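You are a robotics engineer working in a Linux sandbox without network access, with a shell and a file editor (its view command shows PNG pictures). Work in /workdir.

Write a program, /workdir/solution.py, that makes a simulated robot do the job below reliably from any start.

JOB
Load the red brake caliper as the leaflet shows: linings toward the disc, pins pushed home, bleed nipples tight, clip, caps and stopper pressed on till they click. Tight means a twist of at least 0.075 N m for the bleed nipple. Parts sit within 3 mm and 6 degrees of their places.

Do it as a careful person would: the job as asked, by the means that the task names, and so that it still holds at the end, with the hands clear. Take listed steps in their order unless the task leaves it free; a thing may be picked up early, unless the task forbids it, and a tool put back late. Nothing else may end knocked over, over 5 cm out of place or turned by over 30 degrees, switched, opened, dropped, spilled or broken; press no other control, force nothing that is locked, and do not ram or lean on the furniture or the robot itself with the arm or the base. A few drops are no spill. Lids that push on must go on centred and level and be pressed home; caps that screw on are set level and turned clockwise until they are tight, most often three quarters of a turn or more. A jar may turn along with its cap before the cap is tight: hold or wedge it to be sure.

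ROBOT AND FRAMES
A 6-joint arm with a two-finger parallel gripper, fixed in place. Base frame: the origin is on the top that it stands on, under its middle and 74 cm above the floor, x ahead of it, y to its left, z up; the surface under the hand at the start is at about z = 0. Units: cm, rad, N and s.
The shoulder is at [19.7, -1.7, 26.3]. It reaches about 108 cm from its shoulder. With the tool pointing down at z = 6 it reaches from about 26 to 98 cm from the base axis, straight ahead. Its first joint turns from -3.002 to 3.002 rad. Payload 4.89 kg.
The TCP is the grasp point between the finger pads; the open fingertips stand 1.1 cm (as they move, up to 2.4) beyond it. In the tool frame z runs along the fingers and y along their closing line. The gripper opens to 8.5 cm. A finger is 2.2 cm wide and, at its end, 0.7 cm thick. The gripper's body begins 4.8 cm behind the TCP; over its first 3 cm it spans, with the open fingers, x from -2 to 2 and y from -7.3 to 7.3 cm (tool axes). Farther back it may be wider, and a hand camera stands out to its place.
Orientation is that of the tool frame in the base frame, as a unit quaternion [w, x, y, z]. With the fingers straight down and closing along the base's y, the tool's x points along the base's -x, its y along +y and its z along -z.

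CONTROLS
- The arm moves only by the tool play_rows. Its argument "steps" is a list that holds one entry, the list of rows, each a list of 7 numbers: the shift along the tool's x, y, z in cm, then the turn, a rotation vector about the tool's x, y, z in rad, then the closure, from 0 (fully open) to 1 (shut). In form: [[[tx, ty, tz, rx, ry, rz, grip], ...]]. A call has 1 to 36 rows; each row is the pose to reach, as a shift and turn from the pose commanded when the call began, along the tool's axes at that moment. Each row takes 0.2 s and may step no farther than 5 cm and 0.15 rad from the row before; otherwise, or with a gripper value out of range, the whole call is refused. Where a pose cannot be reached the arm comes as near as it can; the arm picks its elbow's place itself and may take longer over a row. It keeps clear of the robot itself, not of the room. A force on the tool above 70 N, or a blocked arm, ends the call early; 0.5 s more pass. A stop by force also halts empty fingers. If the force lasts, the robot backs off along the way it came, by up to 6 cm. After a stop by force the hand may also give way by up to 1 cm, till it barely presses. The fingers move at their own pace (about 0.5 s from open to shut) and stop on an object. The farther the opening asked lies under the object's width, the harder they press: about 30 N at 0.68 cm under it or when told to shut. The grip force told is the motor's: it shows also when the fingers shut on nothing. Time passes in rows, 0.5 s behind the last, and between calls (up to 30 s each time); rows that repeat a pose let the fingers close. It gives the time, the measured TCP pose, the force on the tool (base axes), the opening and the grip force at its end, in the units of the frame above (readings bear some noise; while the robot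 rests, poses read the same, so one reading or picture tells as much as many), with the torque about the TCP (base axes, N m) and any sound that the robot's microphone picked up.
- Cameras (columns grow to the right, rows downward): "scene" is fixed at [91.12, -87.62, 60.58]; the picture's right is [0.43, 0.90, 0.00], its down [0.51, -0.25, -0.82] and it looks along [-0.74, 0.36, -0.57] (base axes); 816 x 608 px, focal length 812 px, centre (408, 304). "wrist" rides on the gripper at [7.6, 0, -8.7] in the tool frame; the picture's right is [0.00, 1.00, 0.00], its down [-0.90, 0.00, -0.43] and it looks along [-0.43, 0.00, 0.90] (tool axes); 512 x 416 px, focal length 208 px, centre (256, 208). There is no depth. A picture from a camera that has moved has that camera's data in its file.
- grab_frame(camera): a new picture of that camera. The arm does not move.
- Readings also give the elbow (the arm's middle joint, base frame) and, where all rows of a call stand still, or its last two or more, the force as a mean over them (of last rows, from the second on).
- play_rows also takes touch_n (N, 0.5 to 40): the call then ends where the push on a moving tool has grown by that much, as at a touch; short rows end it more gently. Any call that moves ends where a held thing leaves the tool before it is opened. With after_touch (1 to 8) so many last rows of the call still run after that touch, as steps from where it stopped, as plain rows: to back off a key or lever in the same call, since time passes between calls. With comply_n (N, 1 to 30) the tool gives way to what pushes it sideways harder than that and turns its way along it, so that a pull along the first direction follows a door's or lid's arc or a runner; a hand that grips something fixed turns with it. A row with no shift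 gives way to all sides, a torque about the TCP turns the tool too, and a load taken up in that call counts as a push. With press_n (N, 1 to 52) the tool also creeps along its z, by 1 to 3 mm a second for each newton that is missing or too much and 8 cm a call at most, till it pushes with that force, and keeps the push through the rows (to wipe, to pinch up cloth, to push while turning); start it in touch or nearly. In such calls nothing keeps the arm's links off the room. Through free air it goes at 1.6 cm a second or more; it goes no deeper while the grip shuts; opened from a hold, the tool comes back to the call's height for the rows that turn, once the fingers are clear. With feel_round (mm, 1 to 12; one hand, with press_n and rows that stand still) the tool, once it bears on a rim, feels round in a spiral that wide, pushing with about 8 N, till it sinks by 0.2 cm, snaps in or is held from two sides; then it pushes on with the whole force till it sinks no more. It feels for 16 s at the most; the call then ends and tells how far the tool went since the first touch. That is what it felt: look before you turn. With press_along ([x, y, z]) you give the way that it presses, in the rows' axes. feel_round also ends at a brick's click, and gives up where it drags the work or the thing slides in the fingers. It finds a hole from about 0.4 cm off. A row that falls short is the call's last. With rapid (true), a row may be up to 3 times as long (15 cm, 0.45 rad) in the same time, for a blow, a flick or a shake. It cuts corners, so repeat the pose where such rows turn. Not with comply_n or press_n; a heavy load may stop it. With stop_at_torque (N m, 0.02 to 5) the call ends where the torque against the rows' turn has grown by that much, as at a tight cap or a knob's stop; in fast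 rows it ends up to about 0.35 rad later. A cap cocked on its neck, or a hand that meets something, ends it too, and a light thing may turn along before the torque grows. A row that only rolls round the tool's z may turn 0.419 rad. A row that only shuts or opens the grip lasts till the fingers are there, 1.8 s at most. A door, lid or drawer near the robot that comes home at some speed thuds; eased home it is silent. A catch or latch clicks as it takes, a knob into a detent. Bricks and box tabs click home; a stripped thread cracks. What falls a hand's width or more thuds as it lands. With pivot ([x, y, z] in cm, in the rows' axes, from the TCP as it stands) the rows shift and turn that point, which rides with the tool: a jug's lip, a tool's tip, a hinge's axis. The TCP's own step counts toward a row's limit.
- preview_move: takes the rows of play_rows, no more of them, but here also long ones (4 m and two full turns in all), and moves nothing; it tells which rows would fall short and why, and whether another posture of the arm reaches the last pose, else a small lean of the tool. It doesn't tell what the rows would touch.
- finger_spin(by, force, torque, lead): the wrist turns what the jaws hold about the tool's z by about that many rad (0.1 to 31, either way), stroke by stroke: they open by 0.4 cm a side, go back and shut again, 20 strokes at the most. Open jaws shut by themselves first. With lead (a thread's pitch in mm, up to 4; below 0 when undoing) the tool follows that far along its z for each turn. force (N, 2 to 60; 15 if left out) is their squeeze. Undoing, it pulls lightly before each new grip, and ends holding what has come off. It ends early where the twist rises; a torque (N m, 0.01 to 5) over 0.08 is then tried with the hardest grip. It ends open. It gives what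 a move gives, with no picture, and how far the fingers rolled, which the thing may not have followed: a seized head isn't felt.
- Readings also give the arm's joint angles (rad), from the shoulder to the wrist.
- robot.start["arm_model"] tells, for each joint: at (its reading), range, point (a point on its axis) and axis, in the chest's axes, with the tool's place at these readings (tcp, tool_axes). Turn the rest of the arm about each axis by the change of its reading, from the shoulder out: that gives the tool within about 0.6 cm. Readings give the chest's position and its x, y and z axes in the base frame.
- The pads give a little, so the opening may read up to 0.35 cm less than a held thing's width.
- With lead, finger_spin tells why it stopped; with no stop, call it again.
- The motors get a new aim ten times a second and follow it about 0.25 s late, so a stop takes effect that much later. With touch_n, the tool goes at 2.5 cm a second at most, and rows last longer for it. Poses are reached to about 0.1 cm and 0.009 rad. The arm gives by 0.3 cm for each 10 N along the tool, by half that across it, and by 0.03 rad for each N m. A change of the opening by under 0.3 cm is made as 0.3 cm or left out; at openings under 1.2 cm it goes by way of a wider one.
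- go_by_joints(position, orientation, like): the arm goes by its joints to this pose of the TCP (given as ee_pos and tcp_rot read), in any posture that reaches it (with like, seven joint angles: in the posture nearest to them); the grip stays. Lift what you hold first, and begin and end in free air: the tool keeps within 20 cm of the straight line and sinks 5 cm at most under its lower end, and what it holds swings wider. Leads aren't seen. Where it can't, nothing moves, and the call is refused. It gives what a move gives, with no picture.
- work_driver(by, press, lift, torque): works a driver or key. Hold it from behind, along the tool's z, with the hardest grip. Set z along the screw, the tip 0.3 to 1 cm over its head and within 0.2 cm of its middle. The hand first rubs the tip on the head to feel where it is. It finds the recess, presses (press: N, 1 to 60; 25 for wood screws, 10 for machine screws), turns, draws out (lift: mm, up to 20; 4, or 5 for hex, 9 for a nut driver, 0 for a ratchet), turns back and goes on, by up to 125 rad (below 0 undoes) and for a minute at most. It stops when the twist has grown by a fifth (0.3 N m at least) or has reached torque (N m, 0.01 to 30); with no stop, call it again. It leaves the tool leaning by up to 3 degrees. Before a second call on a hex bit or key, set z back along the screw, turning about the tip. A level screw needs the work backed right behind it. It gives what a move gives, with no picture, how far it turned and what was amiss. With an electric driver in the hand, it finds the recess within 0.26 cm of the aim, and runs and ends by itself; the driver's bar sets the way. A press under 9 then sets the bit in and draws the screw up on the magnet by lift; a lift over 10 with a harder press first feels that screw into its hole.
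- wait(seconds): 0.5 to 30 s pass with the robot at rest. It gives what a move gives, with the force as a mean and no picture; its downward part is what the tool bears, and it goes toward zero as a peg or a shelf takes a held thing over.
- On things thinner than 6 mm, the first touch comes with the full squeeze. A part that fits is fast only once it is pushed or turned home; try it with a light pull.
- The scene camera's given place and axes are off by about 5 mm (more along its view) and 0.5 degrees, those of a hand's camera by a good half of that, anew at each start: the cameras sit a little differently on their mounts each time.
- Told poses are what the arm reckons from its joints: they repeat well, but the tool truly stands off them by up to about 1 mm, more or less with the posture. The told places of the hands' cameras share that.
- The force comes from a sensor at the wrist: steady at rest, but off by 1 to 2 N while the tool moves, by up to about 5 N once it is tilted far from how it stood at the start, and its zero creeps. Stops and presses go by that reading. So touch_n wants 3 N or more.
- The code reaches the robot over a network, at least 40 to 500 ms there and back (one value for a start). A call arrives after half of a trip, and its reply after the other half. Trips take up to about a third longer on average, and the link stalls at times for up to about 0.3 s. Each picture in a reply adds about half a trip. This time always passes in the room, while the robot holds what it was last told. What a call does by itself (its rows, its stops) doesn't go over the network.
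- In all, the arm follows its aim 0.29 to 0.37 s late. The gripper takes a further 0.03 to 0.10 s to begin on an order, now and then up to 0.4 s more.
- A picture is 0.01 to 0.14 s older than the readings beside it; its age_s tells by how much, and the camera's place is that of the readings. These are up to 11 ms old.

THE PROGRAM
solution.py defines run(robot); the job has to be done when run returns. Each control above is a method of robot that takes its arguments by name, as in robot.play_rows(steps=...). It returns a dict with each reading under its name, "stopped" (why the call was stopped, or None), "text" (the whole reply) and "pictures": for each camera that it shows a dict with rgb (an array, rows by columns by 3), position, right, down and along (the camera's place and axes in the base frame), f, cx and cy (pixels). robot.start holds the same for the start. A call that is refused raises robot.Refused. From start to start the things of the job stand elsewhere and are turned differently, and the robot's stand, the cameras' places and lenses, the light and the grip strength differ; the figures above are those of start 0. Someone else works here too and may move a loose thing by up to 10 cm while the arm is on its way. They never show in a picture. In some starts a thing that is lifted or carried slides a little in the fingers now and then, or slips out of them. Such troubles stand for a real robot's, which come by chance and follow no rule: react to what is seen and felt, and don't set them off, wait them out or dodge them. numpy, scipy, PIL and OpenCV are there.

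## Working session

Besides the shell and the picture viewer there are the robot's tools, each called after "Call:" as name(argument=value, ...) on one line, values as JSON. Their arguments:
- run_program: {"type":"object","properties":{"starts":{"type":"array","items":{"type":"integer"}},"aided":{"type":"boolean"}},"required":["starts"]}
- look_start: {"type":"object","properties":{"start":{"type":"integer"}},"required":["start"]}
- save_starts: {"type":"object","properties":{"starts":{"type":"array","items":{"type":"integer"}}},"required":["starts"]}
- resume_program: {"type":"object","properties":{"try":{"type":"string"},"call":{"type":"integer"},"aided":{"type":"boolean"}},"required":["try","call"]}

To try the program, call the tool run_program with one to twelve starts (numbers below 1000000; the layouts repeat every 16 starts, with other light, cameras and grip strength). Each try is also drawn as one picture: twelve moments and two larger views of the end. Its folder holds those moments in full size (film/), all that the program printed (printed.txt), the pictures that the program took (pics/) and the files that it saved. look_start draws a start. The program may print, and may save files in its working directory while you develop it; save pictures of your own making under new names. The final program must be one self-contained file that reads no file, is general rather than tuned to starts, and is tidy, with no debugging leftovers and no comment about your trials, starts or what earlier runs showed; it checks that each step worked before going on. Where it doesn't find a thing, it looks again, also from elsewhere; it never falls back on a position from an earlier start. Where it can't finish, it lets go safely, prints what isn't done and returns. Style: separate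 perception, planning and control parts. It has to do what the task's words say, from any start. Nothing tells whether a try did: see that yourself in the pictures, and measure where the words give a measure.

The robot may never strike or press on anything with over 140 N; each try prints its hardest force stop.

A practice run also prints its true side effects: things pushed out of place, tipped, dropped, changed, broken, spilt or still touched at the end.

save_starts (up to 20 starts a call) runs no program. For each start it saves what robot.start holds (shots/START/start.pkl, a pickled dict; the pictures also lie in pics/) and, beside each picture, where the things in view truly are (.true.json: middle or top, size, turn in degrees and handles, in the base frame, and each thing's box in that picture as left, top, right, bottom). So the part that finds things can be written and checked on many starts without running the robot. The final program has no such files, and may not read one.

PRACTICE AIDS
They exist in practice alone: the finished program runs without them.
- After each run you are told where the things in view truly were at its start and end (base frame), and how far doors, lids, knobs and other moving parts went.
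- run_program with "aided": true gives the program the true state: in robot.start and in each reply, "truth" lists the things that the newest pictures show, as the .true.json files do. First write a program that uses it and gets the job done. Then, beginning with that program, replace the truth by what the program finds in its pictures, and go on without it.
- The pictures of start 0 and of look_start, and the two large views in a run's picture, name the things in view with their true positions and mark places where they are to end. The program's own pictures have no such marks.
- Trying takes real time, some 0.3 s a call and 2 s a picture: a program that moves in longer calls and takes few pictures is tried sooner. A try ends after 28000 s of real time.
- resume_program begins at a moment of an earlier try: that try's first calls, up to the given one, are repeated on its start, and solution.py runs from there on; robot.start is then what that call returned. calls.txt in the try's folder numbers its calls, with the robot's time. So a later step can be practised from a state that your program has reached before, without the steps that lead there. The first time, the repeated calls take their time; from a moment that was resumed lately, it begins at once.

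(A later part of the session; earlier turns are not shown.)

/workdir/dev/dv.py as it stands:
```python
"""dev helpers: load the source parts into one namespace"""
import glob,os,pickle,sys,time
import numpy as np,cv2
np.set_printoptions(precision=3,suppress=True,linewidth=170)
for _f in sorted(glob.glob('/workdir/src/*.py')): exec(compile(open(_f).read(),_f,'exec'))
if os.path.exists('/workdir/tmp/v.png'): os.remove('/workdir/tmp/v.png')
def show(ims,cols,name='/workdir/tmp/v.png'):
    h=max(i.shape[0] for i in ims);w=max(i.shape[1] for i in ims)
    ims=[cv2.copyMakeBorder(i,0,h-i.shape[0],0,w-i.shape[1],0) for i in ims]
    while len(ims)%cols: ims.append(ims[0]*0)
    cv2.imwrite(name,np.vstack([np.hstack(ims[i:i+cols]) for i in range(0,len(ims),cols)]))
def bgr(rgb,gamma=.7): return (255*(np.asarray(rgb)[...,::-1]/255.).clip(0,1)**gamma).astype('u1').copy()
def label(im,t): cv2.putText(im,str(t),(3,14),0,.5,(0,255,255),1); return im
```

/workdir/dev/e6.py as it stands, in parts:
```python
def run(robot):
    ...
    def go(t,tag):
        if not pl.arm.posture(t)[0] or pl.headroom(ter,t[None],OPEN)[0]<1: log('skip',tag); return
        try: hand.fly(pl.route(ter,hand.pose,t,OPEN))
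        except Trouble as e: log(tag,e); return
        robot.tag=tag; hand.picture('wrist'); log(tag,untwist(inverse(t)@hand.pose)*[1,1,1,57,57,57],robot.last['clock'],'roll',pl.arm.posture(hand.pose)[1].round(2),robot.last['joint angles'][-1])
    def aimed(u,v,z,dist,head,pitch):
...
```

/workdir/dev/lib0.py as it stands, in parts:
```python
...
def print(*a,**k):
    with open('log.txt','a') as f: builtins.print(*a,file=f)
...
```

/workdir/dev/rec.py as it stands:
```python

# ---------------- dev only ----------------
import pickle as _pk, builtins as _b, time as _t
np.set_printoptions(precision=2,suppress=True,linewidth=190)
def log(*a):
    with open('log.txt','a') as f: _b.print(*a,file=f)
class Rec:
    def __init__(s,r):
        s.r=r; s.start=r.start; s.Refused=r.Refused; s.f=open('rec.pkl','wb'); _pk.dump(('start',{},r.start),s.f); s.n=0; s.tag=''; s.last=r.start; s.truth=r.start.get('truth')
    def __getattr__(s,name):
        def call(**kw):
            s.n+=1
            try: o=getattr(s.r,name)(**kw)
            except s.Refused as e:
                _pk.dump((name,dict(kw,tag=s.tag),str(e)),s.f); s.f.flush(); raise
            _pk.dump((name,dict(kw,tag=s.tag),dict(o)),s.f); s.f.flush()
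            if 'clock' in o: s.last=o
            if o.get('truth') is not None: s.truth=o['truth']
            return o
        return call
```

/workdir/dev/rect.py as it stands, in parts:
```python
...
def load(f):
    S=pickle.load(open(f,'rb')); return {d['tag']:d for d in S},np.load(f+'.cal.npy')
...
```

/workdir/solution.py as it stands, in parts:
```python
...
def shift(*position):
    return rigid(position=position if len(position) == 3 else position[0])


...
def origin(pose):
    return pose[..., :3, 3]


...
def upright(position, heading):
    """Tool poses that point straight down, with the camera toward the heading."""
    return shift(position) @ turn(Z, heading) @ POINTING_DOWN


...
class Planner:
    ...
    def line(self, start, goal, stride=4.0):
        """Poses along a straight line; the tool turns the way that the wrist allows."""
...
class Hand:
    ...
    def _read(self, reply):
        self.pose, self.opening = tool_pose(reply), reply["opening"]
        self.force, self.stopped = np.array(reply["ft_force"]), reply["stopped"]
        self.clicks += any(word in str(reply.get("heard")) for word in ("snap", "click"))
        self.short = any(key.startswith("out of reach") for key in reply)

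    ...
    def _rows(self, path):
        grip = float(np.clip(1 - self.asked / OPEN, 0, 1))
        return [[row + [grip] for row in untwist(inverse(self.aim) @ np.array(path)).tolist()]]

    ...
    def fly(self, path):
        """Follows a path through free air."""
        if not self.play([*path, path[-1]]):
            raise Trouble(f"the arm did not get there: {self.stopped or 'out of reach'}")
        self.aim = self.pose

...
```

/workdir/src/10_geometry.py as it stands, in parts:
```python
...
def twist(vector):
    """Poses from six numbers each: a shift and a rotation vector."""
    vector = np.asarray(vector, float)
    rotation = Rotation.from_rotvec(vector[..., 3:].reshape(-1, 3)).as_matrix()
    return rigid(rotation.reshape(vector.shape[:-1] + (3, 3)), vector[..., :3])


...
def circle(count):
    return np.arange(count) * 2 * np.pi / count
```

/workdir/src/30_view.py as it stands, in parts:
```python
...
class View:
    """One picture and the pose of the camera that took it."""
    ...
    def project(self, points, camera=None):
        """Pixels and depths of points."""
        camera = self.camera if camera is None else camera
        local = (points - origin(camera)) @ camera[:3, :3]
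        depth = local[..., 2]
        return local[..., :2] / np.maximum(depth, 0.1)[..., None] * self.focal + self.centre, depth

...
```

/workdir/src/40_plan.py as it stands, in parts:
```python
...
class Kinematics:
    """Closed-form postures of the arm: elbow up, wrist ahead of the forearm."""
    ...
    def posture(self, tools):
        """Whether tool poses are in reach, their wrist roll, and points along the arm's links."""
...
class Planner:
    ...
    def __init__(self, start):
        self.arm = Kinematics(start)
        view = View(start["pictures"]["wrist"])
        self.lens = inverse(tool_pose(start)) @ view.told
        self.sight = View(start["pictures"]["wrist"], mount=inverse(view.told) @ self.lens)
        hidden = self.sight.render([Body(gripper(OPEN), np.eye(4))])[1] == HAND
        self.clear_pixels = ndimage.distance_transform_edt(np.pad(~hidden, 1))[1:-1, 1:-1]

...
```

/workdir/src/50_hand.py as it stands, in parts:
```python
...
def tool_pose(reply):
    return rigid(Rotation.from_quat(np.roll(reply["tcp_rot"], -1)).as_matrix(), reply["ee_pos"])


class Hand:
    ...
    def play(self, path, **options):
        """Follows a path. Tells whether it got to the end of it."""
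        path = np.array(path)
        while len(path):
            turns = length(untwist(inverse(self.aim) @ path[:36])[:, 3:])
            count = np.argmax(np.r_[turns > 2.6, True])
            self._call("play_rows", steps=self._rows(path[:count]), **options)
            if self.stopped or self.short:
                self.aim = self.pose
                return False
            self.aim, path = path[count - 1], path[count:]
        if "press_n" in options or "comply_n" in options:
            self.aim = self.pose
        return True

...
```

Call:
run_program(starts=[32,33,34,35,36,37,38,39,40,41,42,43], aided=true)

```text
start 32: the program ran to its end; ended at 110 s after 85 calls; force stops 0; side effects: none; picture: runs/011_start32/film.png
truly, at the start (base frame, cm): caliper pad middle [45.1, -75.8, 4.0], turned 135.0 degrees; pad shim middle [38.2, -82.7, 4.6], turned 135.0 degrees; pad pin middle [11.5, -57.0, 2.3], turned 135.0 degrees; caliper pad middle [41.8, -79.2, 4.0], turned 135.0 degrees; pad shim middle [35.2, -85.7, 4.6], turned 135.0 degrees; pad pin middle [14.0, -59.5, 2.3], turned 135.0 degrees; spring clip middle [10.3, -40.4, 0.9], turned 180.0 degrees; bleed nipple middle [14.5, -43.9, 0.7], turned -171.0 degrees; bleed nipple middle [4.9, -47.2, 0.7], turned 9.0 degrees; dust cap middle [28.8, -55.9, 1.4], turned 43.0 degrees; dust cap middle [17.0, -73.7, 0.8], turned -71.0 degrees; port stopper middle [13.5, -69.9, 0.9], turned -40.0 degrees
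truly, at the end (base frame, cm): caliper pad middle [45.1, -75.8, 4.0], turned 135.0 degrees; pad shim middle [38.2, -82.7, 4.6], turned 135.0 degrees; pad pin middle [11.5, -57.0, 2.3], turned 135.0 degrees; caliper pad middle [41.8, -79.2, 4.0], turned 135.0 degrees; pad shim middle [35.2, -85.7, 4.6], turned 135.0 degrees; pad pin middle [14.0, -59.5, 2.3], turned 135.0 degrees; spring clip middle [10.3, -40.4, 0.9], turned 180.0 degrees; bleed nipple middle [14.5, -43.9, 0.7], turned -171.0 degrees; bleed nipple middle [-2.8, -52.9, 0.7], turned 10.0 degrees; dust cap middle [28.8, -55.9, 1.4], turned 43.0 degrees; dust cap middle [17.0, -73.7, 0.8], turned -71.0 degrees; port stopper middle [13.5, -69.9, 0.9], turned -40.0 degrees; thick washer middle [-0.5, -38.5, 2.0], turned 135.0 degrees; base gasket middle [-6.7, -43.3, 1.9], turned 135.0 degrees; thick washer middle [-3.0, -36.0, 2.0], turned 135.0 degrees; dowel sleeve middle [0.2, -32.7, 1.6], turned 135.0 degrees

start 33: the program ran to its end; ended at 115 s after 86 calls; force stops 0; side effects: none; picture: runs/011_start33/film.png
truly, at the start (base frame, cm): caliper pad middle [21.7, 85.5, 4.0], turned -90.0 degrees; pad shim middle [31.5, 85.5, 4.6], turned -90.0 degrees; pad pin middle [32.2, 48.4, 2.3], turned -90.0 degrees; caliper pad middle [26.5, 85.5, 4.0], turned -90.0 degrees; pad shim middle [35.7, 85.5, 4.6], turned -90.0 degrees; pad pin middle [32.2, 52.0, 2.3], turned -90.0 degrees; spring clip middle [13.3, 50.6, 0.9], turned -117.0 degrees; bleed nipple middle [23.2, 55.5, 0.8], turned -13.0 degrees; bleed nipple middle [23.2, 39.6, 0.7], turned -147.0 degrees; dust cap middle [30.3, 36.5, 0.8], turned 171.0 degrees; dust cap middle [19.4, 78.6, 0.8], turned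 -58.0 degrees; port stopper middle [25.0, 77.7, 0.9], turned -96.0 degrees
truly, at the end (base frame, cm): caliper pad middle [21.7, 85.5, 4.0], turned -90.0 degrees; pad shim middle [31.5, 85.5, 4.6], turned -90.0 degrees; pad pin middle [32.2, 48.4, 2.3], turned -90.0 degrees; caliper pad middle [26.5, 85.5, 4.0], turned -90.0 degrees; pad shim middle [35.7, 85.5, 4.6], turned -90.0 degrees; pad pin middle [32.2, 52.0, 2.3], turned -90.0 degrees; spring clip middle [13.3, 50.6, 0.9], turned -117.0 degrees; bleed nipple middle [23.2, 55.5, 0.8], turned -13.0 degrees; bleed nipple middle [23.2, 39.6, 0.7], turned -147.0 degrees; dust cap middle [30.3, 36.5, 0.8], turned 171.0 degrees; dust cap middle [19.4, 78.6, 0.8], turned -58.0 degrees; port stopper middle [25.0, 77.7, 0.9], turned -96.0 degrees; thick washer middle [27.6, 26.9, 2.0], turned -90.0 degrees; thick washer middle [27.6, 23.3, 2.0], turned -90.0 degrees; dowel sleeve middle [23.0, 23.3, 1.6], turned -90.0 degrees; base gasket middle [35.4, 25.9, 1.9], turned -90.0 degrees

start 34: the program ran to its end; ended at 104 s after 85 calls; force stops 0; side effects: none; picture: runs/011_start34/film.png
truly, at the start (base frame, cm): caliper pad middle [21.6, 85.5, 4.0], turned -90.0 degrees; pad shim middle [31.5, 85.5, 4.6], turned -90.0 degrees; pad pin middle [32.2, 48.5, 2.3], turned -90.0 degrees; caliper pad middle [26.4, 85.5, 4.0], turned -90.0 degrees; pad shim middle [35.7, 85.5, 4.6], turned -90.0 degrees; pad pin middle [32.2, 52.0, 2.3], turned -90.0 degrees; spring clip middle [36.7, 70.0, 0.9], turned 106.0 degrees; bleed nipple middle [39.0, 42.7, 0.7], turned -144.0 degrees; bleed nipple middle [40.0, 61.5, 0.7], turned 144.0 degrees; dust cap middle [34.1, 37.5, 0.8],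 turned 52.0 degrees; dust cap middle [11.7, 42.9, 0.8], turned -33.0 degrees; port stopper middle [17.2, 51.4, 0.9], turned 65.0 degrees; thick washer middle [27.6, 26.9, 2.0], turned -90.0 degrees; base gasket middle [35.4, 25.9, 1.9], turned -90.0 degrees; thick washer middle [27.6, 23.3, 2.0], turned -90.0 degrees; dowel sleeve middle [23.0, 23.3, 1.6], turned -90.0 degrees
truly, at the end (base frame, cm): caliper pad middle [21.6, 85.5, 4.0], turned -90.0 degrees; pad shim middle [31.5, 85.5, 4.6], turned -90.0 degrees; pad pin middle [32.2, 48.5, 2.3], turned -90.0 degrees; caliper pad middle [26.4, 85.5, 4.0], turned -90.0 degrees; pad shim middle [35.7, 85.5, 4.6], turned -90.0 degrees; pad pin middle [32.2, 52.0, 2.3], turned -90.0 degrees; spring clip middle [36.7, 70.0, 0.9], turned 106.0 degrees; bleed nipple middle [39.0, 42.7, 0.7], turned -144.0 degrees; bleed nipple middle [40.0, 61.5, 0.7], turned 144.0 degrees; dust cap middle [34.1, 37.5, 0.8], turned 52.0 degrees; dust cap middle [11.7, 42.9, 0.8], turned -33.0 degrees; port stopper middle [17.2, 51.4, 0.9], turned 65.0 degrees; base gasket middle [35.4, 25.9, 1.9], turned -90.0 degrees; thick washer middle [27.6, 26.9, 2.0], turned -90.0 degrees; thick washer middle [27.6, 23.3, 2.0], turned -90.0 degrees; head gasket middle [35.4, 17.1, 1.9], turned -90.0 degrees

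start 35: the program ran to its end; ended at 112 s after 87 calls; force stops 0; side effects: none; picture: runs/011_start35/film.png
truly, at the start (base frame, cm): caliper pad middle [21.7, 75.5, 4.0], turned -90.0 degrees; pad shim middle [31.5, 75.5, 4.6], turned -90.0 degrees; pad pin middle [32.2, 38.4, 2.3], turned -90.0 degrees; caliper pad middle [26.5, 75.5, 4.0], turned -90.0 degrees; pad shim middle [35.7, 75.5, 4.6], turned -90.0 degrees; pad pin middle [32.2, 42.0, 2.3], turned -90.0 degrees; spring clip middle [37.9, 32.0, 1.3], turned 136.0 degrees; bleed nipple middle [37.3, 53.9, 0.7], turned -94.0 degrees; bleed nipple middle [11.4, 50.5, 0.7], turned -1.0 degrees; dust cap middle [39.6, 59.5, 0.8], turned -144.0 degrees; dust cap middle [41.3, 50.8, 0.8], turned 80.0 degrees; port stopper middle [22.6, 26.4, 0.9], turned 6.0 degrees
truly, at the end (base frame, cm): caliper pad middle [21.7, 75.5, 4.0], turned -90.0 degrees; pad shim middle [31.5, 75.5, 4.6], turned -90.0 degrees; pad pin middle [32.2, 38.4, 2.3], turned -90.0 degrees; caliper pad middle [26.5, 75.5, 4.0], turned -90.0 degrees; pad shim middle [35.7, 75.5, 4.6], turned -90.0 degrees; pad pin middle [32.2, 42.0, 2.3], turned -90.0 degrees; spring clip middle [37.9, 32.0, 1.3], turned 136.0 degrees; bleed nipple middle [37.3, 53.9, 0.7], turned -94.0 degrees; bleed nipple middle [11.4, 50.5, 0.7], turned -1.0 degrees; dust cap middle [39.6, 59.5, 0.8], turned -144.0 degrees; dust cap middle [41.3, 50.8, 0.8], turned 80.0 degrees; port stopper middle [22.6, 26.4, 0.9], turned 6.0 degrees; thick washer middle [27.6, 16.9, 2.0], turned -90.0 degrees; base gasket middle [35.4, 15.9, 1.9], turned -90.0 degrees; thick washer middle [27.6, 13.3, 2.0], turned -90.0 degrees; dowel sleeve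 middle [23.0, 13.3, 1.6], turned -90.0 degrees

start 36: the program ran to its end; ended at 100 s after 85 calls; force stops 0; side effects: none; picture: runs/011_start36/film.png
truly, at the start (base frame, cm): caliper pad middle [21.7, 85.5, 4.0], turned -90.0 degrees; pad shim middle [31.5, 85.5, 4.6], turned -90.0 degrees; pad pin middle [32.2, 48.4, 2.3], turned -90.0 degrees; caliper pad middle [26.5, 85.5, 4.0], turned -90.0 degrees; pad shim middle [35.7, 85.5, 4.6], turned -90.0 degrees; pad pin middle [32.2, 52.0, 2.3], turned -90.0 degrees; spring clip middle [41.2, 62.3, 0.9], turned -126.0 degrees; bleed nipple middle [16.4, 49.3, 0.7], turned 99.0 degrees; bleed nipple middle [18.5, 41.4, 0.7], turned -91.0 degrees; dust cap middle [39.5, 35.8, 0.8], turned -96.0 degrees; dust cap middle [16.3, 64.4, 0.7], turned 87.0 degrees; port stopper middle [21.7, 41.4, 0.8], turned -84.0 degrees; base gasket middle [35.4, 25.9, 1.9], turned -90.0 degrees; caliper leaflet middle [56.0, 62.7, 13.3], turned -89.0 degrees; thick washer middle [27.6, 26.9, 2.0], turned -90.0 degrees; thick washer middle [27.6, 23.3, 2.0], turned -90.0 degrees
truly, at the end (base frame, cm): caliper pad middle [21.7, 85.5, 4.0], turned -90.0 degrees; pad shim middle [31.5, 85.5, 4.6], turned -90.0 degrees; pad pin middle [32.2, 48.4, 2.3], turned -90.0 degrees; caliper pad middle [26.5, 85.5, 4.0], turned -90.0 degrees; pad shim middle [35.7, 85.5, 4.6], turned -90.0 degrees; pad pin middle [32.2, 52.0, 2.3], turned -90.0 degrees; spring clip middle [41.2, 62.3, 0.9], turned -126.0 degrees; bleed nipple middle [16.4, 49.3, 0.7], turned 99.0 degrees; bleed nipple middle [18.5, 41.4, 0.7], turned -91.0 degrees; dust cap middle [39.5, 35.8, 0.8], turned -96.0 degrees; dust cap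 middle [16.3, 64.4, 0.7], turned 87.0 degrees; port stopper middle [21.7, 41.4, 0.8], turned -84.0 degrees; base gasket middle [35.4, 25.9, 1.9], turned -90.0 degrees; thick washer middle [27.6, 26.9, 2.0], turned -90.0 degrees; thick washer middle [27.6, 23.3, 2.0], turned -90.0 degrees; head gasket middle [35.4, 17.1, 1.9], turned -90.0 degrees

start 37: the program ran to its end; ended at 109 s after 88 calls; force stops 0; side effects: none; picture: runs/011_start37/film.png
truly, at the start (base frame, cm): caliper pad middle [45.1, -68.7, 4.0], turned 135.0 degrees; pad shim middle [38.2, -75.7, 4.6], turned 135.0 degrees; pad pin middle [11.5, -50.0, 2.3], turned 135.0 degrees; caliper pad middle [41.8, -72.1, 4.0], turned 135.0 degrees; pad shim middle [35.2, -78.6, 4.6], turned 135.0 degrees; pad pin middle [14.0, -52.4, 2.3], turned 135.0 degrees; spring clip middle [35.8, -46.7, 0.9], turned 172.0 degrees; bleed nipple middle [42.7, -61.2, 0.7], turned -61.0 degrees; bleed nipple middle [32.1, -51.0, 1.3], turned 25.0 degrees; dust cap middle [20.2, -67.7, 0.8], turned 76.0 degrees; dust cap middle [9.6, -63.2, 0.8], turned -78.0 degrees; port stopper middle [3.0, -52.1, 0.8], turned -108.0 degrees
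truly, at the end (base frame, cm): caliper pad middle [45.1, -68.7, 4.0], turned 135.0 degrees; pad shim middle [38.2, -75.7, 4.6], turned 135.0 degrees; pad pin middle [11.5, -50.0, 2.3], turned 135.0 degrees; caliper pad middle [41.8, -72.1, 4.0], turned 135.0 degrees; pad shim middle [35.2, -78.6, 4.6], turned 135.0 degrees; pad pin middle [14.0, -52.4, 2.3], turned 135.0 degrees; spring clip middle [35.8, -46.7, 0.9], turned 172.0 degrees; bleed nipple middle [42.7, -61.2, 0.7], turned -61.0 degrees; bleed nipple middle [32.1, -51.0, 1.3], turned 25.0 degrees; dust cap middle [20.2, -67.7, 0.8], turned 76.0 degrees; dust cap middle [9.6, -63.2, 0.8], turned -78.0 degrees; port stopper middle [3.0, -52.1, 0.8], turned -108.0 degrees; caliper leaflet middle [7.5, -80.9, 13.3], turned 136.0 degrees; base gasket middle [-6.7, -36.3, 1.9], turned 135.0 degrees; thick washer middle [-0.5, -31.5, 2.0], turned 135.0 degrees; thick washer middle [-3.0, -28.9, 2.0], turned 135.0 degrees

start 38: the program crashed; ended at 127 s after 85 calls; force stops 0; side effects: none; picture: runs/011_start38/film.png
truly, at the start (base frame, cm): caliper pad middle [45.2, -68.7, 4.0], turned 135.0 degrees; pad shim middle [38.2, -75.7, 4.6], turned 135.0 degrees; pad pin middle [11.5, -49.9, 2.3], turned 135.0 degrees; caliper pad middle [41.8, -72.1, 4.0], turned 135.0 degrees; pad shim middle [35.3, -78.6, 4.6], turned 135.0 degrees; pad pin middle [14.0, -52.4, 2.3], turned 135.0 degrees; spring clip middle [25.4, -72.3, 0.9], turned 47.0 degrees; bleed nipple middle [36.4, -68.6, 0.7], turned -74.0 degrees; bleed nipple middle [8.4, -40.7, 0.7], turned -135.0 degrees; dust cap middle [19.0, -65.8, 0.8], turned -32.0 degrees; dust cap middle [-2.9, -49.2, 0.8], turned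 -138.0 degrees; port stopper middle [49.7, -58.2, 0.9], turned -43.0 degrees
truly, at the end (base frame, cm): caliper pad middle [45.2, -68.7, 4.0], turned 135.0 degrees; pad shim middle [38.2, -75.7, 4.6], turned 135.0 degrees; pad pin middle [11.5, -49.9, 2.3], turned 135.0 degrees; caliper pad middle [41.8, -72.1, 4.0], turned 135.0 degrees; pad shim middle [35.3, -78.6, 4.6], turned 135.0 degrees; pad pin middle [14.0, -52.4, 2.3], turned 135.0 degrees; spring clip middle [25.4, -72.3, 0.9], turned 47.0 degrees; bleed nipple middle [36.4, -68.6, 0.7], turned -74.0 degrees; bleed nipple middle [8.4, -40.7, 0.7], turned -135.0 degrees; dust cap middle [19.0, -65.8, 0.8], turned -32.0 degrees; dust cap middle [-2.9, -49.2, 0.8], turned -138.0 degrees; port stopper middle [49.7, -58.2, 0.9], turned -43.0 degrees; thick washer middle [-0.5, -31.5, 2.0], turned 135.0 degrees; base gasket middle [-6.7, -36.3, 1.9], turned 135.0 degrees; thick washer middle [-3.0, -28.9, 2.0], turned 135.0 degrees; dowel sleeve middle [0.2, -25.7, 1.6], turned 135.0 degrees
Traceback (most recent call last):
  File "solution.py", line 713, in run
    hand.fly(pl.line(hand.pose,shift(0,0,10)@hand.pose))
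    ~~~~~~~~^^^^^^^^^^^^^^^^^^^^^^^^^^^^^^^^^^^^^^^^^^^^
  File "solution.py", line 638, in fly
    raise Trouble(f"the arm did not get there: {self.stopped or 'out of reach'}")
<run_path>.Trouble: the arm did not get there: out of reach

start 39: the program crashed; ended at 108 s after 83 calls; force stops 0; side effects: none; picture: runs/011_start39/film.png
truly, at the start (base frame, cm): caliper pad middle [45.2, -68.7, 4.0], turned 135.0 degrees; pad shim middle [38.2, -75.7, 4.6], turned 135.0 degrees; pad pin middle [11.5, -49.9, 2.3], turned 135.0 degrees; caliper pad middle [41.8, -72.1, 4.0], turned 135.0 degrees; pad shim middle [35.3, -78.6, 4.6], turned 135.0 degrees; pad pin middle [14.0, -52.4, 2.3], turned 135.0 degrees; spring clip middle [5.8, -42.7, 0.9], turned 3.0 degrees; bleed nipple middle [23.1, -49.6, 0.7], turned -78.0 degrees; bleed nipple middle [11.6, -32.2, 0.7], turned -84.0 degrees; dust cap middle [48.9, -52.1, 0.8], turned -32.0 degrees; dust cap middle [15.4, -62.4, 0.8], turned -107.0 degrees; port stopper middle [16.3, -68.4, 0.9], turned -38.0 degrees
truly, at the end (base frame, cm): pad shim middle [38.2, -75.7, 4.6], turned 135.0 degrees; pad pin middle [11.5, -49.9, 2.3], turned 135.0 degrees; caliper pad middle [41.8, -72.1, 4.0], turned 135.0 degrees; pad shim middle [35.3, -78.6, 4.6], turned 135.0 degrees; spring clip middle [5.8, -42.7, 0.9], turned 3.0 degrees; bleed nipple middle [23.1, -49.6, 0.7], turned -78.0 degrees; bleed nipple middle [11.6, -32.2, 0.7], turned -84.0 degrees; dust cap middle [15.4, -62.4, 0.8], turned -107.0 degrees; port stopper middle [16.3, -68.4, 0.9], turned -38.0 degrees; thick washer middle [-0.5, -31.5, 2.0], turned 135.0 degrees; thick washer middle [-3.0, -28.9, 2.0], turned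 135.0 degrees; dowel sleeve middle [0.2, -25.7, 1.6], turned 135.0 degrees; base gasket middle [-6.7, -36.3, 1.9], turned 135.0 degrees
Traceback (most recent call last):
  File "solution.py", line 713, in run
    hand.fly(pl.line(hand.pose,shift(0,0,10)@hand.pose))
    ~~~~~~~~^^^^^^^^^^^^^^^^^^^^^^^^^^^^^^^^^^^^^^^^^^^^
  File "solution.py", line 638, in fly
    raise Trouble(f"the arm did not get there: {self.stopped or 'out of reach'}")
<run_path>.Trouble: the arm did not get there: out of reach

start 40: the program ran to its end; ended at 126 s after 87 calls; force stops 0; side effects: none; picture: runs/011_start40/film.png
truly, at the start (base frame, cm): caliper pad middle [21.7, 80.5, 4.0], turned -90.0 degrees; pad shim middle [31.5, 80.5, 4.6], turned -90.0 degrees; pad pin middle [32.2, 43.4, 2.3], turned -90.0 degrees; caliper pad middle [26.5, 80.5, 4.0], turned -90.0 degrees; pad shim middle [35.7, 80.5, 4.6], turned -90.0 degrees; pad pin middle [32.2, 47.0, 2.3], turned -90.0 degrees; spring clip middle [24.7, 31.6, 0.9], turned -122.0 degrees; bleed nipple middle [14.1, 37.1, 0.7], turned -55.0 degrees; bleed nipple middle [31.9, 72.7, 0.7], turned 133.0 degrees; dust cap middle [24.3, 38.4, 1.6], turned 133.0 degrees; dust cap middle [40.2, 48.7, 0.8], turned -140.0 degrees; port stopper middle [28.7, 53.2, 1.5], turned -28.0 degrees
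truly, at the end (base frame, cm): caliper pad middle [21.7, 80.5, 4.0], turned -90.0 degrees; pad shim middle [31.5, 80.5, 4.6], turned -90.0 degrees; pad pin middle [32.2, 43.4, 2.3], turned -90.0 degrees; caliper pad middle [26.5, 80.5, 4.0], turned -90.0 degrees; pad shim middle [35.7, 80.5, 4.6], turned -90.0 degrees; pad pin middle [32.2, 47.0, 2.3], turned -90.0 degrees; spring clip middle [24.7, 31.6, 0.9], turned -122.0 degrees; bleed nipple middle [14.1, 37.1, 0.7], turned -55.0 degrees; bleed nipple middle [31.9, 72.7, 0.7], turned 133.0 degrees; dust cap middle [24.3, 38.4, 1.6], turned 133.0 degrees; dust cap middle [40.2, 48.7, 0.8], turned -140.0 degrees; port stopper middle [28.7, 53.2, 1.5], turned -28.0 degrees; thick washer middle [27.6, 21.9, 2.0], turned -90.0 degrees; base gasket middle [35.4, 20.9, 1.9], turned -90.0 degrees; thick washer middle [27.6, 18.3, 2.0], turned -90.0 degrees; dowel sleeve middle [23.0, 18.3, 1.6], turned -90.0 degrees

start 41: the program crashed; ended at 1 s after 1 calls; force stops 0; side effects: none; picture: runs/011_start41/film.png
truly, at the start (base frame, cm): caliper pad middle [45.2, -68.7, 4.0], turned 135.0 degrees; pad shim middle [38.2, -75.7, 4.6], turned 135.0 degrees; pad pin middle [11.5, -49.9, 2.3], turned 135.0 degrees; caliper pad middle [41.8, -72.1, 4.0], turned 135.0 degrees; pad shim middle [35.3, -78.6, 4.6], turned 135.0 degrees; pad pin middle [14.0, -52.4, 2.3], turned 135.0 degrees; spring clip middle [16.2, -39.3, 2.3], turned 13.0 degrees; bleed nipple middle [29.8, -44.4, 0.7], turned 167.0 degrees; bleed nipple middle [35.3, -49.3, 0.7], turned -32.0 degrees; dust cap middle [14.1, -64.8, 0.8], turned -88.0 degrees; dust cap middle [18.7, -63.9, 0.8], turned -37.0 degrees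; port stopper middle [48.4, -63.0, 0.9], turned -61.0 degrees; base gasket middle [-6.7, -36.3, 1.9], turned 135.0 degrees; head gasket middle [-12.9, -30.1, 1.9], turned 135.0 degrees; thick washer middle [-3.0, -28.9, 2.0], turned 135.0 degrees; cylinder barrel middle [-22.5, -26.0, 2.7], turned 45.0 degrees
truly, at the end (base frame, cm): caliper pad middle [45.2, -68.7, 4.0], turned 135.0 degrees; pad shim middle [38.2, -75.7, 4.6], turned 135.0 degrees; pad pin middle [11.5, -49.9, 2.3], turned 135.0 degrees; caliper pad middle [41.8, -72.1, 4.0], turned 135.0 degrees; pad shim middle [35.3, -78.6, 4.6], turned 135.0 degrees; pad pin middle [14.0, -52.4, 2.3], turned 135.0 degrees; spring clip middle [16.2, -39.3, 2.3], turned 13.0 degrees; bleed nipple middle [29.8, -44.4, 0.7], turned 167.0 degrees; bleed nipple middle [35.3, -49.3, 0.7], turned -32.0 degrees; dust cap middle [14.1, -64.8, 0.8], turned -88.0 degrees; dust cap middle [18.7, -63.9, 0.8], turned -37.0 degrees; port stopper middle [48.4, -63.0, 0.9], turned -61.0 degrees; base gasket middle [-6.7, -36.3, 1.9], turned 135.0 degrees; head gasket middle [-12.9, -30.1, 1.9], turned 135.0 degrees; thick washer middle [-3.0, -28.9, 2.0], turned 135.0 degrees; cylinder barrel middle [-22.5, -26.0, 2.7], turned 45.0 degrees
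Traceback (most recent call last):
  File "solution.py", line 688, in run
    hand.fly(np.r_[pl.line(hand.pose,up),pl.line(up,t)]); robot.tag='top'; hand.picture('wrist')
    ~~~~~~~~^^^^^^^^^^^^^^^^^^^^^^^^^^^^^^^^^^^^^^^^^^^^
  File "solution.py", line 638, in fly
    raise Trouble(f"the arm did not get there: {self.stopped or 'out of reach'}")
<run_path>.Trouble: the arm did not get there: out of reach

start 42: the program ran to its end; ended at 107 s after 85 calls; force stops 0; side effects: none; picture: runs/011_start42/film.png
truly, at the start (base frame, cm): caliper pad middle [21.7, 90.5, 4.0], turned -90.0 degrees; pad shim middle [31.5, 90.5, 4.6], turned -90.0 degrees; pad pin middle [32.2, 53.4, 2.3], turned -90.0 degrees; caliper pad middle [26.5, 90.5, 4.0], turned -90.0 degrees; pad shim middle [35.7, 90.5, 4.6], turned -90.0 degrees; pad pin middle [32.2, 57.0, 2.3], turned -90.0 degrees; spring clip middle [35.5, 76.2, 1.2], turned 19.0 degrees; bleed nipple middle [34.3, 42.4, 0.7], turned 75.0 degrees; bleed nipple middle [17.1, 67.5, 0.7], turned 154.0 degrees; dust cap middle [18.6, 39.4, 0.8], turned 64.0 degrees; dust cap middle [10.3, 63.3, 0.8], turned 62.0 degrees; port stopper middle [27.6, 42.9, 0.9], turned 51.0 degrees; base gasket middle [35.4, 30.9, 1.9], turned -90.0 degrees; thick washer middle [27.6, 31.9, 2.0], turned -90.0 degrees; thick washer middle [27.6, 28.3, 2.0], turned -90.0 degrees; thick washer middle [27.6, 24.7, 2.0], turned -90.0 degrees
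truly, at the end (base frame, cm): caliper pad middle [21.7, 90.5, 4.0], turned -90.0 degrees; pad shim middle [31.5, 90.5, 4.6], turned -90.0 degrees; pad pin middle [32.2, 53.4, 2.3], turned -90.0 degrees; caliper pad middle [26.5, 90.5, 4.0], turned -90.0 degrees; pad shim middle [35.7, 90.5, 4.6], turned -90.0 degrees; pad pin middle [32.2, 57.0, 2.3], turned -90.0 degrees; spring clip middle [35.5, 76.2, 1.2], turned 19.0 degrees; bleed nipple middle [34.3, 42.4, 0.7], turned 75.0 degrees; bleed nipple middle [17.1, 67.5, 0.7], turned 154.0 degrees; dust cap middle [18.6, 39.4, 0.8], turned 64.0 degrees; dust cap middle [10.3, 63.3, 0.8], turned 62.0 degrees; port stopper middle [27.6, 42.9, 0.9], turned 51.0 degrees; thick washer middle [27.6, 31.9, 2.0], turned -90.0 degrees; dowel sleeve middle [23.0, 28.3, 1.6], turned -90.0 degrees; thick washer middle [27.6, 28.3, 2.0], turned -90.0 degrees; dowel sleeve middle [23.0, 24.7, 1.6], turned -90.0 degrees

start 43: the program ran to its end; ended at 113 s after 87 calls; force stops 0; side effects: none; picture: runs/011_start43/film.png
truly, at the start (base frame, cm): caliper pad middle [21.7, 80.5, 4.0], turned -90.0 degrees; pad shim middle [31.5, 80.5, 4.6], turned -90.0 degrees; pad pin middle [32.2, 43.4, 2.3], turned -90.0 degrees; caliper pad middle [26.5, 80.5, 4.0], turned -90.0 degrees; pad shim middle [35.7, 80.5, 4.6], turned -90.0 degrees; pad pin middle [32.2, 47.0, 2.3], turned -90.0 degrees; spring clip middle [38.7, 38.1, 1.0], turned 39.0 degrees; bleed nipple middle [17.2, 47.3, 0.7], turned -133.0 degrees; bleed nipple middle [32.6, 59.9, 1.3], turned -15.0 degrees; dust cap middle [11.1, 62.2, 0.8], turned 156.0 degrees; dust cap middle [14.9, 34.1, 0.8], turned -127.0 degrees; port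 stopper middle [18.4, 54.2, 1.5], turned 56.0 degrees; thick washer middle [27.6, 21.9, 2.0], turned -90.0 degrees; dowel sleeve middle [23.0, 18.3, 1.6], turned -90.0 degrees; thick washer middle [27.6, 18.3, 2.0], turned -90.0 degrees; base gasket middle [35.4, 20.9, 1.9], turned -90.0 degrees
truly, at the end (base frame, cm): caliper pad middle [21.7, 80.5, 4.0], turned -90.0 degrees; pad shim middle [31.5, 80.5, 4.6], turned -90.0 degrees; pad pin middle [32.2, 43.4, 2.3], turned -90.0 degrees; caliper pad middle [26.5, 80.5, 4.0], turned -90.0 degrees; pad shim middle [35.7, 80.5, 4.6], turned -90.0 degrees; pad pin middle [32.2, 47.0, 2.3], turned -90.0 degrees; spring clip middle [38.7, 38.1, 1.0], turned 39.0 degrees; bleed nipple middle [17.2, 47.3, 0.7], turned -133.0 degrees; bleed nipple middle [32.6, 59.9, 1.3], turned -15.0 degrees; dust cap middle [11.1, 62.2, 0.8], turned 156.0 degrees; dust cap middle [14.9, 34.1, 0.8], turned -127.0 degrees; port stopper middle [18.4, 54.2, 1.5], turned 56.0 degrees; thick washer middle [27.6, 21.9, 2.0], turned -90.0 degrees; dowel sleeve middle [23.0, 18.3, 1.6], turned -90.0 degrees; thick washer middle [27.6, 18.3, 2.0], turned -90.0 degrees; dowel sleeve middle [23.0, 14.7, 1.6], turned -90.0 degrees
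```

```bash
cd /workdir; ls runs; cat runs/011_start32/log.txt | cut -c1-140 | head -36; grep -h "skip\|did not\|refused" runs/011*/log.txt | sort | uniq -c
```

```text
002_start1
003_start2
004_start2
005_start2
006_start18
006_start2
006_start3
006_start5
006_start6
006_start7
007_start3
008_start2
009_start3
010_start3
011_start32
011_start33
011_start34
011_start35
011_start36
011_start37
011_start38
011_start39
011_start40
011_start41
011_start42
011_start43
cal [ 0.07  0.02  0.02 -0.23  0.01  0.16] 7.7 roll 1.82 1.822
cal [-0.08 -0.04 -0.01  0.    0.19 -0.13] 10.4 roll 1.06 1.058
cal [ 0.02 -0.02 -0.04  0.01 -0.1   0.22] 12.9 roll 0.75 0.745
cal [-0.02 -0.    0.08  0.13  0.01 -0.06] 16.8 roll -0.73 -0.735
skip cal
cal [ 0.03  0.05 -0.02  0.21 -0.27 -0.06] 20.8 roll -2.01 -2.014
cal [ 0.   -0.02 -0.01 -0.09  0.07  0.33] 23.5 roll -2.7 -2.704
plan 0.45361787099999995
[-20.34   6.28  24.12] [-0.71  0.71]
survey [-0.1  -0.08 -0.05 -0.08  0.08 -0.32] 26.2 roll -2.9 -2.899
[-4.78 21.84 24.12] [-0.26  0.97]
survey [ 0.09  0.04  0.08  0.06 -0.1   0.15] 28.7 roll -2.6 -2.597
[18.56 14.06 24.12] [0.71 0.71]
survey [-0.03  0.06  0.   -0.11  0.11 -0.  ] 31.6 roll -1.66 -1.662
[34.11 -1.5  24.12] [ 0.97 -0.26]
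survey [-0.07 -0.02  0.04 -0.1   0.06 -0.15] 34.4 roll -0.73 -0.733
[ 18.56 -17.06  24.12] [ 0.26 -0.97]
survey [ 0.03 -0.06  0.01  0.06 -0.1  -0.  ] 37.3 roll 0.63 0.627
[  3.   -17.06  24.12] [ 0.26 -0.97]
survey [-0.06  0.02 -0.07  0.06 -0.1  -0.  ] 39.4 roll 0.78 0.784
[-12.56 -17.06  24.12] [-0.26 -0.97]
survey [ 0.03  0.01 -0.07 -0.17  0.19  0.09] 41.5 roll 1.39 1.388
[-28.11  -1.5   24.12] [-0.97 -0.26]
survey [-0.03 -0.   -0.01  0.05 -0.25 -0.09] 44.3 roll 2.38 2.377
plan 0.10232495599999991
caliper pad|41.8,-79.2,4.0 [-0.04  0.01  0.06  0.09  0.33 -0.09] 46.3 roll 2.35 2.346
caliper pad|41.8,-79.2,4.0 [ 0.02  0.   -0.01  0.05 -0.25  0.02] 48.0 roll 2.3 2.299
caliper pad|41.8,-79.2,4.0 [-0.05 -0.03 -0.03  0.09  0.33 -0.09] 49.5 roll 2.29 2.286
plan 0.08142022199999999
pad shim|35.2,-85.7,4.6 [-0.01  0.02  0.02 -0.06 -0.22  0.38] 51.2 roll 2.21 2.213
pad shim|35.2,-85.7,4.6 [ 0.04 -0.04 -0.07 -0.22  0.06 -0.09] 53.1 roll 2.31 2.313
pad shim|35.2,-85.7,4.6 [ 0.01  0.01  0.    0.07  0.35 -0.1 ] 55.2 roll 2.68 2.677
plan 0.19448232899999995
dust cap|17.0,-73.7,0.8 [-0.07  0.02 -0.12 -0.21 -0.14 -0.25] 57.9 roll 2.52 2.522
dust cap|17.0,-73.7,0.8 [ 0.05 -0.    0.03  0.18 -0.37  0.26] 60.6 roll 2.61 2.608
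dust cap|17.0,-73.7,0.8 [-0.06  0.01  0.02  0.    0.16 -0.  ] 62.6 roll 2.98 2.985
      1 bleed nipple|11.6,-32.2,0.7 the arm did not get there: out of reach
      2 bleed nipple|8.4,-40.7,0.7 the arm did not get there: out of reach
      5 skip cal
      3 spring clip|5.8,-42.7,0.9 the arm did not get there: out of reach
```

```bash
cd /workdir && cat >> dev/dv.py <<'E'
def records(run):
    f=open(f'/workdir/runs/{run}/rec.pkl','rb'); out=[]
    while True:
        try: out.append(pickle.load(f))
        except (EOFError,pickle.UnpicklingError): return out
E
cat > tmp/g.py <<'E'
import sys; sys.path.insert(0,'/workdir/dev')
from dv import *
for r in (38,39,41):
    R=records(f'011_start{r}'); last=R[0][2]; K=Kinematics(last)
    for n,k,o in R[1:]:
        if n=='play_rows':
            if any(x.startswith('out of') for x in o):
                T=tool_pose(last)@twist(np.array(k['steps'][0][-1][:6]))
                print(r,[v for x,v in o.items() if x.startswith('out of')],'from',last['ee_pos'],'at',o['ee_pos'],'to',T[:3,3],T[:2,0],np.array(o['joint angles']),'links',K.posture(tool_pose(o))[2][[2,4]].round(0).tolist())
            last=o
s=R[0][2]; v=View(s['pictures']['scene']); 
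ims=[]
for r in (38,39,33):
    s=records(f'011_start{r}')[0][2]; v=View(s['pictures']['scene']); im=bgr(v.rgb)
    for x in range(-30,31,10):
        for y in range(-30,31,10):
            p=v.project(np.array([x,y,10.]))[0].astype(int); cv2.circle(im,tuple(p),2,(0,255,255),-1)
            if x%20==0 and y%20==0: cv2.putText(im,f'{x},{y}',tuple(p),0,.35,(0,255,255),1)
    ims.append(im[:330,400:])
show(ims,3)
E
python3 tmp/g.py
```

```text
38 ["row 4 (row 4: the arm would meet the robot's body; short by 4.1 cm and 0.0 rad)"] from [10.02, -59.1, 6.06] at [2.18, -50.36, 4.86] to [ -0.676 -47.382   4.42 ] [0.5   0.866] [-1.918  0.496  0.     2.157  2.656  1.566  0.176] links [[5.0, -41.0, 29.0], [-7.0, -36.0, 29.0]]
38 ["row 5 (row 5: the arm would meet the robot's body; short by 0.8 cm and 0.035 rad)"] from [12.48, -42.12, 4.36] at [5.22, -43.77, 4.89] to [  1.746 -44.574   4.42 ] [0.866 0.5  ] [-1.901  0.407  0.     2.346  2.751  1.571  0.553] links [[8.0, -34.0, 29.0], [-4.0, -30.0, 29.0]]
38 ["row 1 (row 1: the arm would meet the robot's body; short by 0.7 cm and 0.0 rad)"] from [7.28, -39.15, 4.48] at [7.28, -39.16, 7.15] to [  7.28 -39.15  14.48] [-1.    -0.006] [-1.887  0.267  0.     2.466  2.733  1.571 -1.892] links [[10.0, -30.0, 31.0], [-2.0, -25.0, 31.0]]
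39 ["row 5 (row 5: the arm would meet the robot's body; short by 2.4 cm and 0.0 rad)"] from [4.05, -55.41, 6.02] at [7.13, -38.98, 5.0] to [  8.203 -32.926   4.66 ] [ 0.866 -0.5  ] [-1.894  0.34   0.     2.48   2.826  1.569  1.775] links [[10.0, -29.0, 29.0], [-2.0, -25.0, 29.0]]
39 ["row 1 (row 1: the arm would meet the robot's body; short by 2.5 cm and 0.0 rad)"] from [7.13, -38.98, 5.0] at [7.14, -38.98, 4.99] to [  2.203 -38.926   4.66 ] [ 0.866 -0.5  ] [-1.894  0.34   0.     2.48   2.824  1.569  1.773] links [[10.0, -29.0, 29.0], [-2.0, -25.0, 29.0]]
39 ["row 1 (row 1: the arm would meet the robot's body; short by 3.1 cm and 0.0 rad)"] from [7.14, -38.98, 4.99] at [7.14, -38.98, 4.99] to [ -3.797 -44.926   4.66 ] [ 0.866 -0.5  ] [-1.894  0.34   0.     2.48   2.824  1.569  1.773] links [[10.0, -29.0, 29.0], [-2.0, -25.0, 29.0]]
39 ["row 2 (row 2: the arm would meet the robot's body; short by 1.0 cm and 0.122 rad)"] from [7.88, -38.85, 4.48] at [8.09, -37.67, 4.47] to [  9.005 -34.55    4.46 ] [0. 1.] [-1.878  0.344  0.     2.513  2.855  1.571  0.079] links [[11.0, -28.0, 29.0], [-2.0, -24.0, 29.0]]
39 ["row 1 (row 1: the arm would meet the robot's body; short by 3.2 cm and 0.0 rad)"] from [8.09, -37.67, 4.47] at [8.1, -37.72, 4.63] to [  8.09 -37.67  14.47] [0.377 0.926] [-1.878  0.339  0.     2.513  2.848  1.571  0.08 ] links [[11.0, -28.0, 29.0], [-2.0, -24.0, 29.0]]
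41 ["row 2 (row 2: the arm would meet the robot's body; short by 2.4 cm and 0.122 rad)"] from [-12.92, -36.61, 38.19] at [-12.73, -36.67, 38.21] to [ 27.135 -60.686  31.   ] [0.641 0.641] [ 1.431 -1.632  0.     1.463 -0.166  1.571  1.438] links [[-6.0, -30.0, 62.0], [-15.0, -20.0, 62.0]]
```

View /workdir/tmp/v.png

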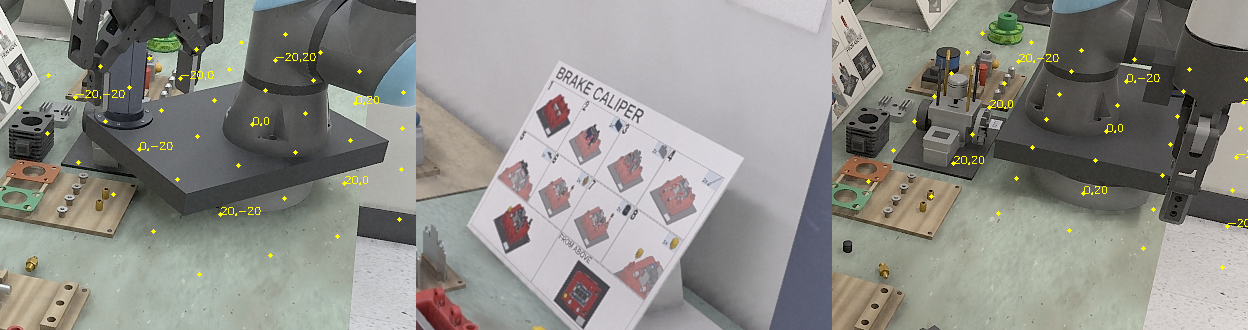

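Call:
save_starts(starts=[57,73,89,48,53,54,55,60,62,64,69,70,71,76,78,49,50,56,72,88])

```text
shots/57: start.pkl, pics/000_scene.true.json, pics/000_wrist.true.json
shots/73: start.pkl, pics/000_scene.true.json, pics/000_wrist.true.json
shots/89: start.pkl, pics/000_scene.true.json, pics/000_wrist.true.json
shots/48: start.pkl, pics/000_scene.true.json, pics/000_wrist.true.json
shots/53: start.pkl, pics/000_scene.true.json, pics/000_wrist.true.json
shots/54: start.pkl, pics/000_scene.true.json, pics/000_wrist.true.json
shots/55: start.pkl, pics/000_scene.true.json, pics/000_wrist.true.json
shots/60: start.pkl, pics/000_scene.true.json, pics/000_wrist.true.json
shots/62: start.pkl, pics/000_scene.true.json, pics/000_wrist.true.json
shots/64: start.pkl, pics/000_scene.true.json, pics/000_wrist.true.json
shots/69: start.pkl, pics/000_scene.true.json, pics/000_wrist.true.json
shots/70: start.pkl, pics/000_scene.true.json, pics/000_wrist.true.json
shots/71: start.pkl, pics/000_scene.true.json, pics/000_wrist.true.json
shots/76: start.pkl, pics/000_scene.true.json, pics/000_wrist.true.json
shots/78: start.pkl, pics/000_scene.true.json, pics/000_wrist.true.json
shots/49: start.pkl, pics/000_scene.true.json, pics/000_wrist.true.json
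shots/50: start.pkl, pics/000_scene.true.json, pics/000_wrist.true.json
shots/56: start.pkl, pics/000_scene.true.json, pics/000_wrist.true.json
shots/72: start.pkl, pics/000_scene.true.json, pics/000_wrist.true.json
shots/88: start.pkl, pics/000_scene.true.json, pics/000_wrist.true.json
```

```bash
cd /workdir
cat > tmp/g.py <<'E'
import sys; sys.path.insert(0,'/workdir/dev')
from dv import *
S={int(k):pickle.load(open(f'shots/{k}/start.pkl','rb')) for k in os.listdir('shots')}
for r in range(32,44): S[r]=records(f'011_start{r}')[0][2]
for k,s in sorted(S.items(),key=lambda x:(x[0]%16,x[0])):
    q=np.array(s['joint angles']); c=np.array(s['pictures']['scene']['position'])
    print(k%16,k,np.round(s['ee_pos']).astype(int).tolist(),q[[0,1,3,6]].round(1).tolist(),'cam',c.round().astype(int).tolist(),end=' | ' if k<48 else '\n')
E
python3 tmp/g.py
```

```text
0 0 [13, -55, 31] [-1.7, 0.2, 1.7, -1.7] cam [91, -88, 61] | 0 32 [54, -34, 38] [-0.9, 0.2, 1.5, -0.9] cam [101, -78, 59] | 0 48 [0, -50, 33] [-2.0, 0.0, 1.9, -2.0] cam [98, -61, 61]
0 64 [-8, -77, 31] [-1.9, 0.7, 0.9, -1.9] cam [91, -83, 117]
1 1 [41, 24, 35] [0.3, -0.2, 2.0, 0.3] cam [-3, 160, 83] | 1 33 [-11, 52, 32] [1.6, 0.1, 1.8, 1.6] cam [-7, 122, 74] | 1 49 [29, 44, 37] [0.8, -0.0, 1.8, 0.8] cam [-16, 17, 82]
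2 2 [5, 59, 36] [1.4, 0.2, 1.6, 1.4] cam [-19, 110, 73] | 2 34 [26, 48, 30] [0.9, 0.1, 1.8, 0.9] cam [-10, 114, 76] | 2 50 [-21, 55, 32] [1.8, 0.3, 1.6, 1.8] cam [-7, 121, 83]
3 3 [19, 43, 36] [1.0, -0.1, 1.9, 1.0] cam [8, 103, 85] | 3 35 [10, 60, 32] [1.3, 0.3, 1.6, 1.3] cam [-14, 113, 64] | 4 4 [33, 34, 34] [0.6, -0.2, 2.0, 0.6] cam [-10, 116, 73] | 4 36 [44, 38, 29] [0.5, 0.2, 1.8, 0.5] cam [-12, 122, 66] | 5 5 [13, -56, 31] [-1.7, 0.2, 1.7, -1.7] cam [82, -59, 87] | 5 37 [43, -27, 33] [-0.9, -0.1, 2.0, -0.9] cam [98, -71, 69] | 5 53 [41, -38, 38] [-1.1, 0.0, 1.7, -1.1] cam [96, -80, 68]
5 69 [49, -24, 28] [-0.8, 0.0, 2.0, -0.8] cam [3, -7, 82]
6 6 [32, -52, 37] [-1.3, 0.2, 1.6, -1.3] cam [94, -65, 70] | 6 38 [30, -40, 34] [-1.3, -0.1, 1.9, -1.3] cam [93, -82, 65] | 6 54 [12, -60, 31] [-1.7, 0.3, 1.6, -1.7] cam [96, -73, 65]
6 70 [12, -43, 31] [-1.7, -0.1, 2.0, -1.7] cam [90, -74, 73]
7 7 [22, -54, 28] [-1.5, 0.2, 1.8, -1.5] cam [112, -63, 63] | 7 39 [39, -46, 35] [-1.2, 0.2, 1.7, -1.2] cam [-2, 23, 64] | 7 55 [30, -33, 28] [-1.3, -0.2, 2.2, -1.3] cam [99, -69, 79]
7 71 [40, -32, 37] [-1.0, -0.1, 1.9, -1.0] cam [93, -54, 88]
8 8 [26, 57, 33] [1.0, 0.3, 1.6, 1.0] cam [4, -12, 61] | 8 40 [1, 55, 28] [1.4, 0.2, 1.8, 1.4] cam [-1, 98, 86] | 8 56 [58, 26, 35] [0.2, 0.2, 1.6, 0.2] cam [-20, 117, 64]
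8 72 [36, 44, 31] [0.7, 0.1, 1.8, 0.7] cam [-24, 99, 72]
8 88 [43, 34, 36] [0.5, -0.0, 1.8, 0.5] cam [6, 12, 86]
9 9 [35, -48, 29] [-1.3, 0.2, 1.8, -1.3] cam [84, -76, 73] | 9 41 [-13, -37, 38] [1.4, -1.6, 1.5, 1.4] cam [13, 21, 75] | 9 57 [-5, -38, 38] [1.6, -1.6, 1.5, 1.6] cam [82, -49, 82]
9 73 [13, -42, 32] [-1.7, -0.2, 2.0, -1.7] cam [92, -70, 67]
9 89 [-7, -38, 38] [1.6, -1.6, 1.5, 1.6] cam [91, -81, 64]
10 10 [17, 62, 33] [1.2, 0.3, 1.5, 1.2] cam [13, 131, 73] | 10 42 [34, 38, 27] [0.6, 0.0, 2.0, 0.6] cam [-28, 24, 75] | 11 11 [44, 45, 38] [0.6, 0.2, 1.5, 0.6] cam [11, 116, 84] | 11 43 [20, 40, 29] [0.9, -0.1, 2.1, 0.9] cam [8, 115, 84] | 12 12 [34, -50, 38] [-1.3, 0.2, 1.6, -1.3] cam [92, -65, 58] | 12 60 [14, -47, 37] [-1.7, -0.1, 1.8, -1.7] cam [82, -70, 71]
12 76 [15, -44, 29] [-1.7, -0.1, 2.1, -1.7] cam [93, -51, 58]
13 13 [44, 41, 31] [0.6, 0.2, 1.7, 0.6] cam [10, 117, 81] | 14 14 [5, -59, 36] [-1.8, 0.2, 1.5, -1.8] cam [129, -43, 84] | 14 62 [2, -60, 30] [-1.9, 0.3, 1.6, -1.9] cam [-3, 12, 71]
14 78 [38, -22, 33] [-1.0, -0.3, 2.1, -1.0] cam [77, -56, 88]
15 15 [40, 45, 31] [0.7, 0.2, 1.7, 0.7] cam [-20, 108, 71] | 
```

```bash
cd /workdir && python3 - <<'E'
s=open('dev/e6.py').read()
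s=s.replace("""    hand.fly(np.r_[pl.line(hand.pose,up),pl.line(up,t)]); robot.tag='top'""","""    if robot.start['joint angles'][1]<-1:
        t2=shift(0,0,8)@t; sw=np.arctan2(t[1,3],t[0,3]-6)-.2
        try:
            hand._read(robot.go_by_joints(position=origin(t2).tolist(),orientation=np.roll(Rotation.from_matrix(t2[:3,:3]).as_quat(),1).tolist(),like=[sw,.3,0,1.5,1.8,1.57,float(pl.arm.posture(t2)[1])])); hand.aim=hand.pose; log(robot.last['text'])
        except robot.Refused as e: log('refused',e)
        up=hand.pose
    hand.fly(np.r_[pl.line(hand.pose,up),pl.line(up,t)])
    for z,r in((3,40),(3,55),(3,75),(15,45),(30,50)):
        a0=np.arctan2(t[1,3],t[0,3]-6); sg=np.sign(a0)
        P=[upright((6+r*np.cos(a),r*np.sin(a),z),a+np.pi) for a in a0+sg*.04*np.arange(30)]
        o=robot.preview_move(steps=hand._rows(P)); log('sweep',z,r,a0-np.arcsin(13.4/r),{k:str(v)[:400] for k,v in o.items() if k!='text'},o['text'][:900] if r==40 else '')
    robot.tag='top'""")
s=s.replace("    hand.fly(pl.line(hand.pose,shift(0,0,10)@hand.pose))\n","")
open('dev/e6.py','w').write(s)
E
cat src/*.py dev/rec.py dev/e6.py > solution.py
```

```text
(no output)
```

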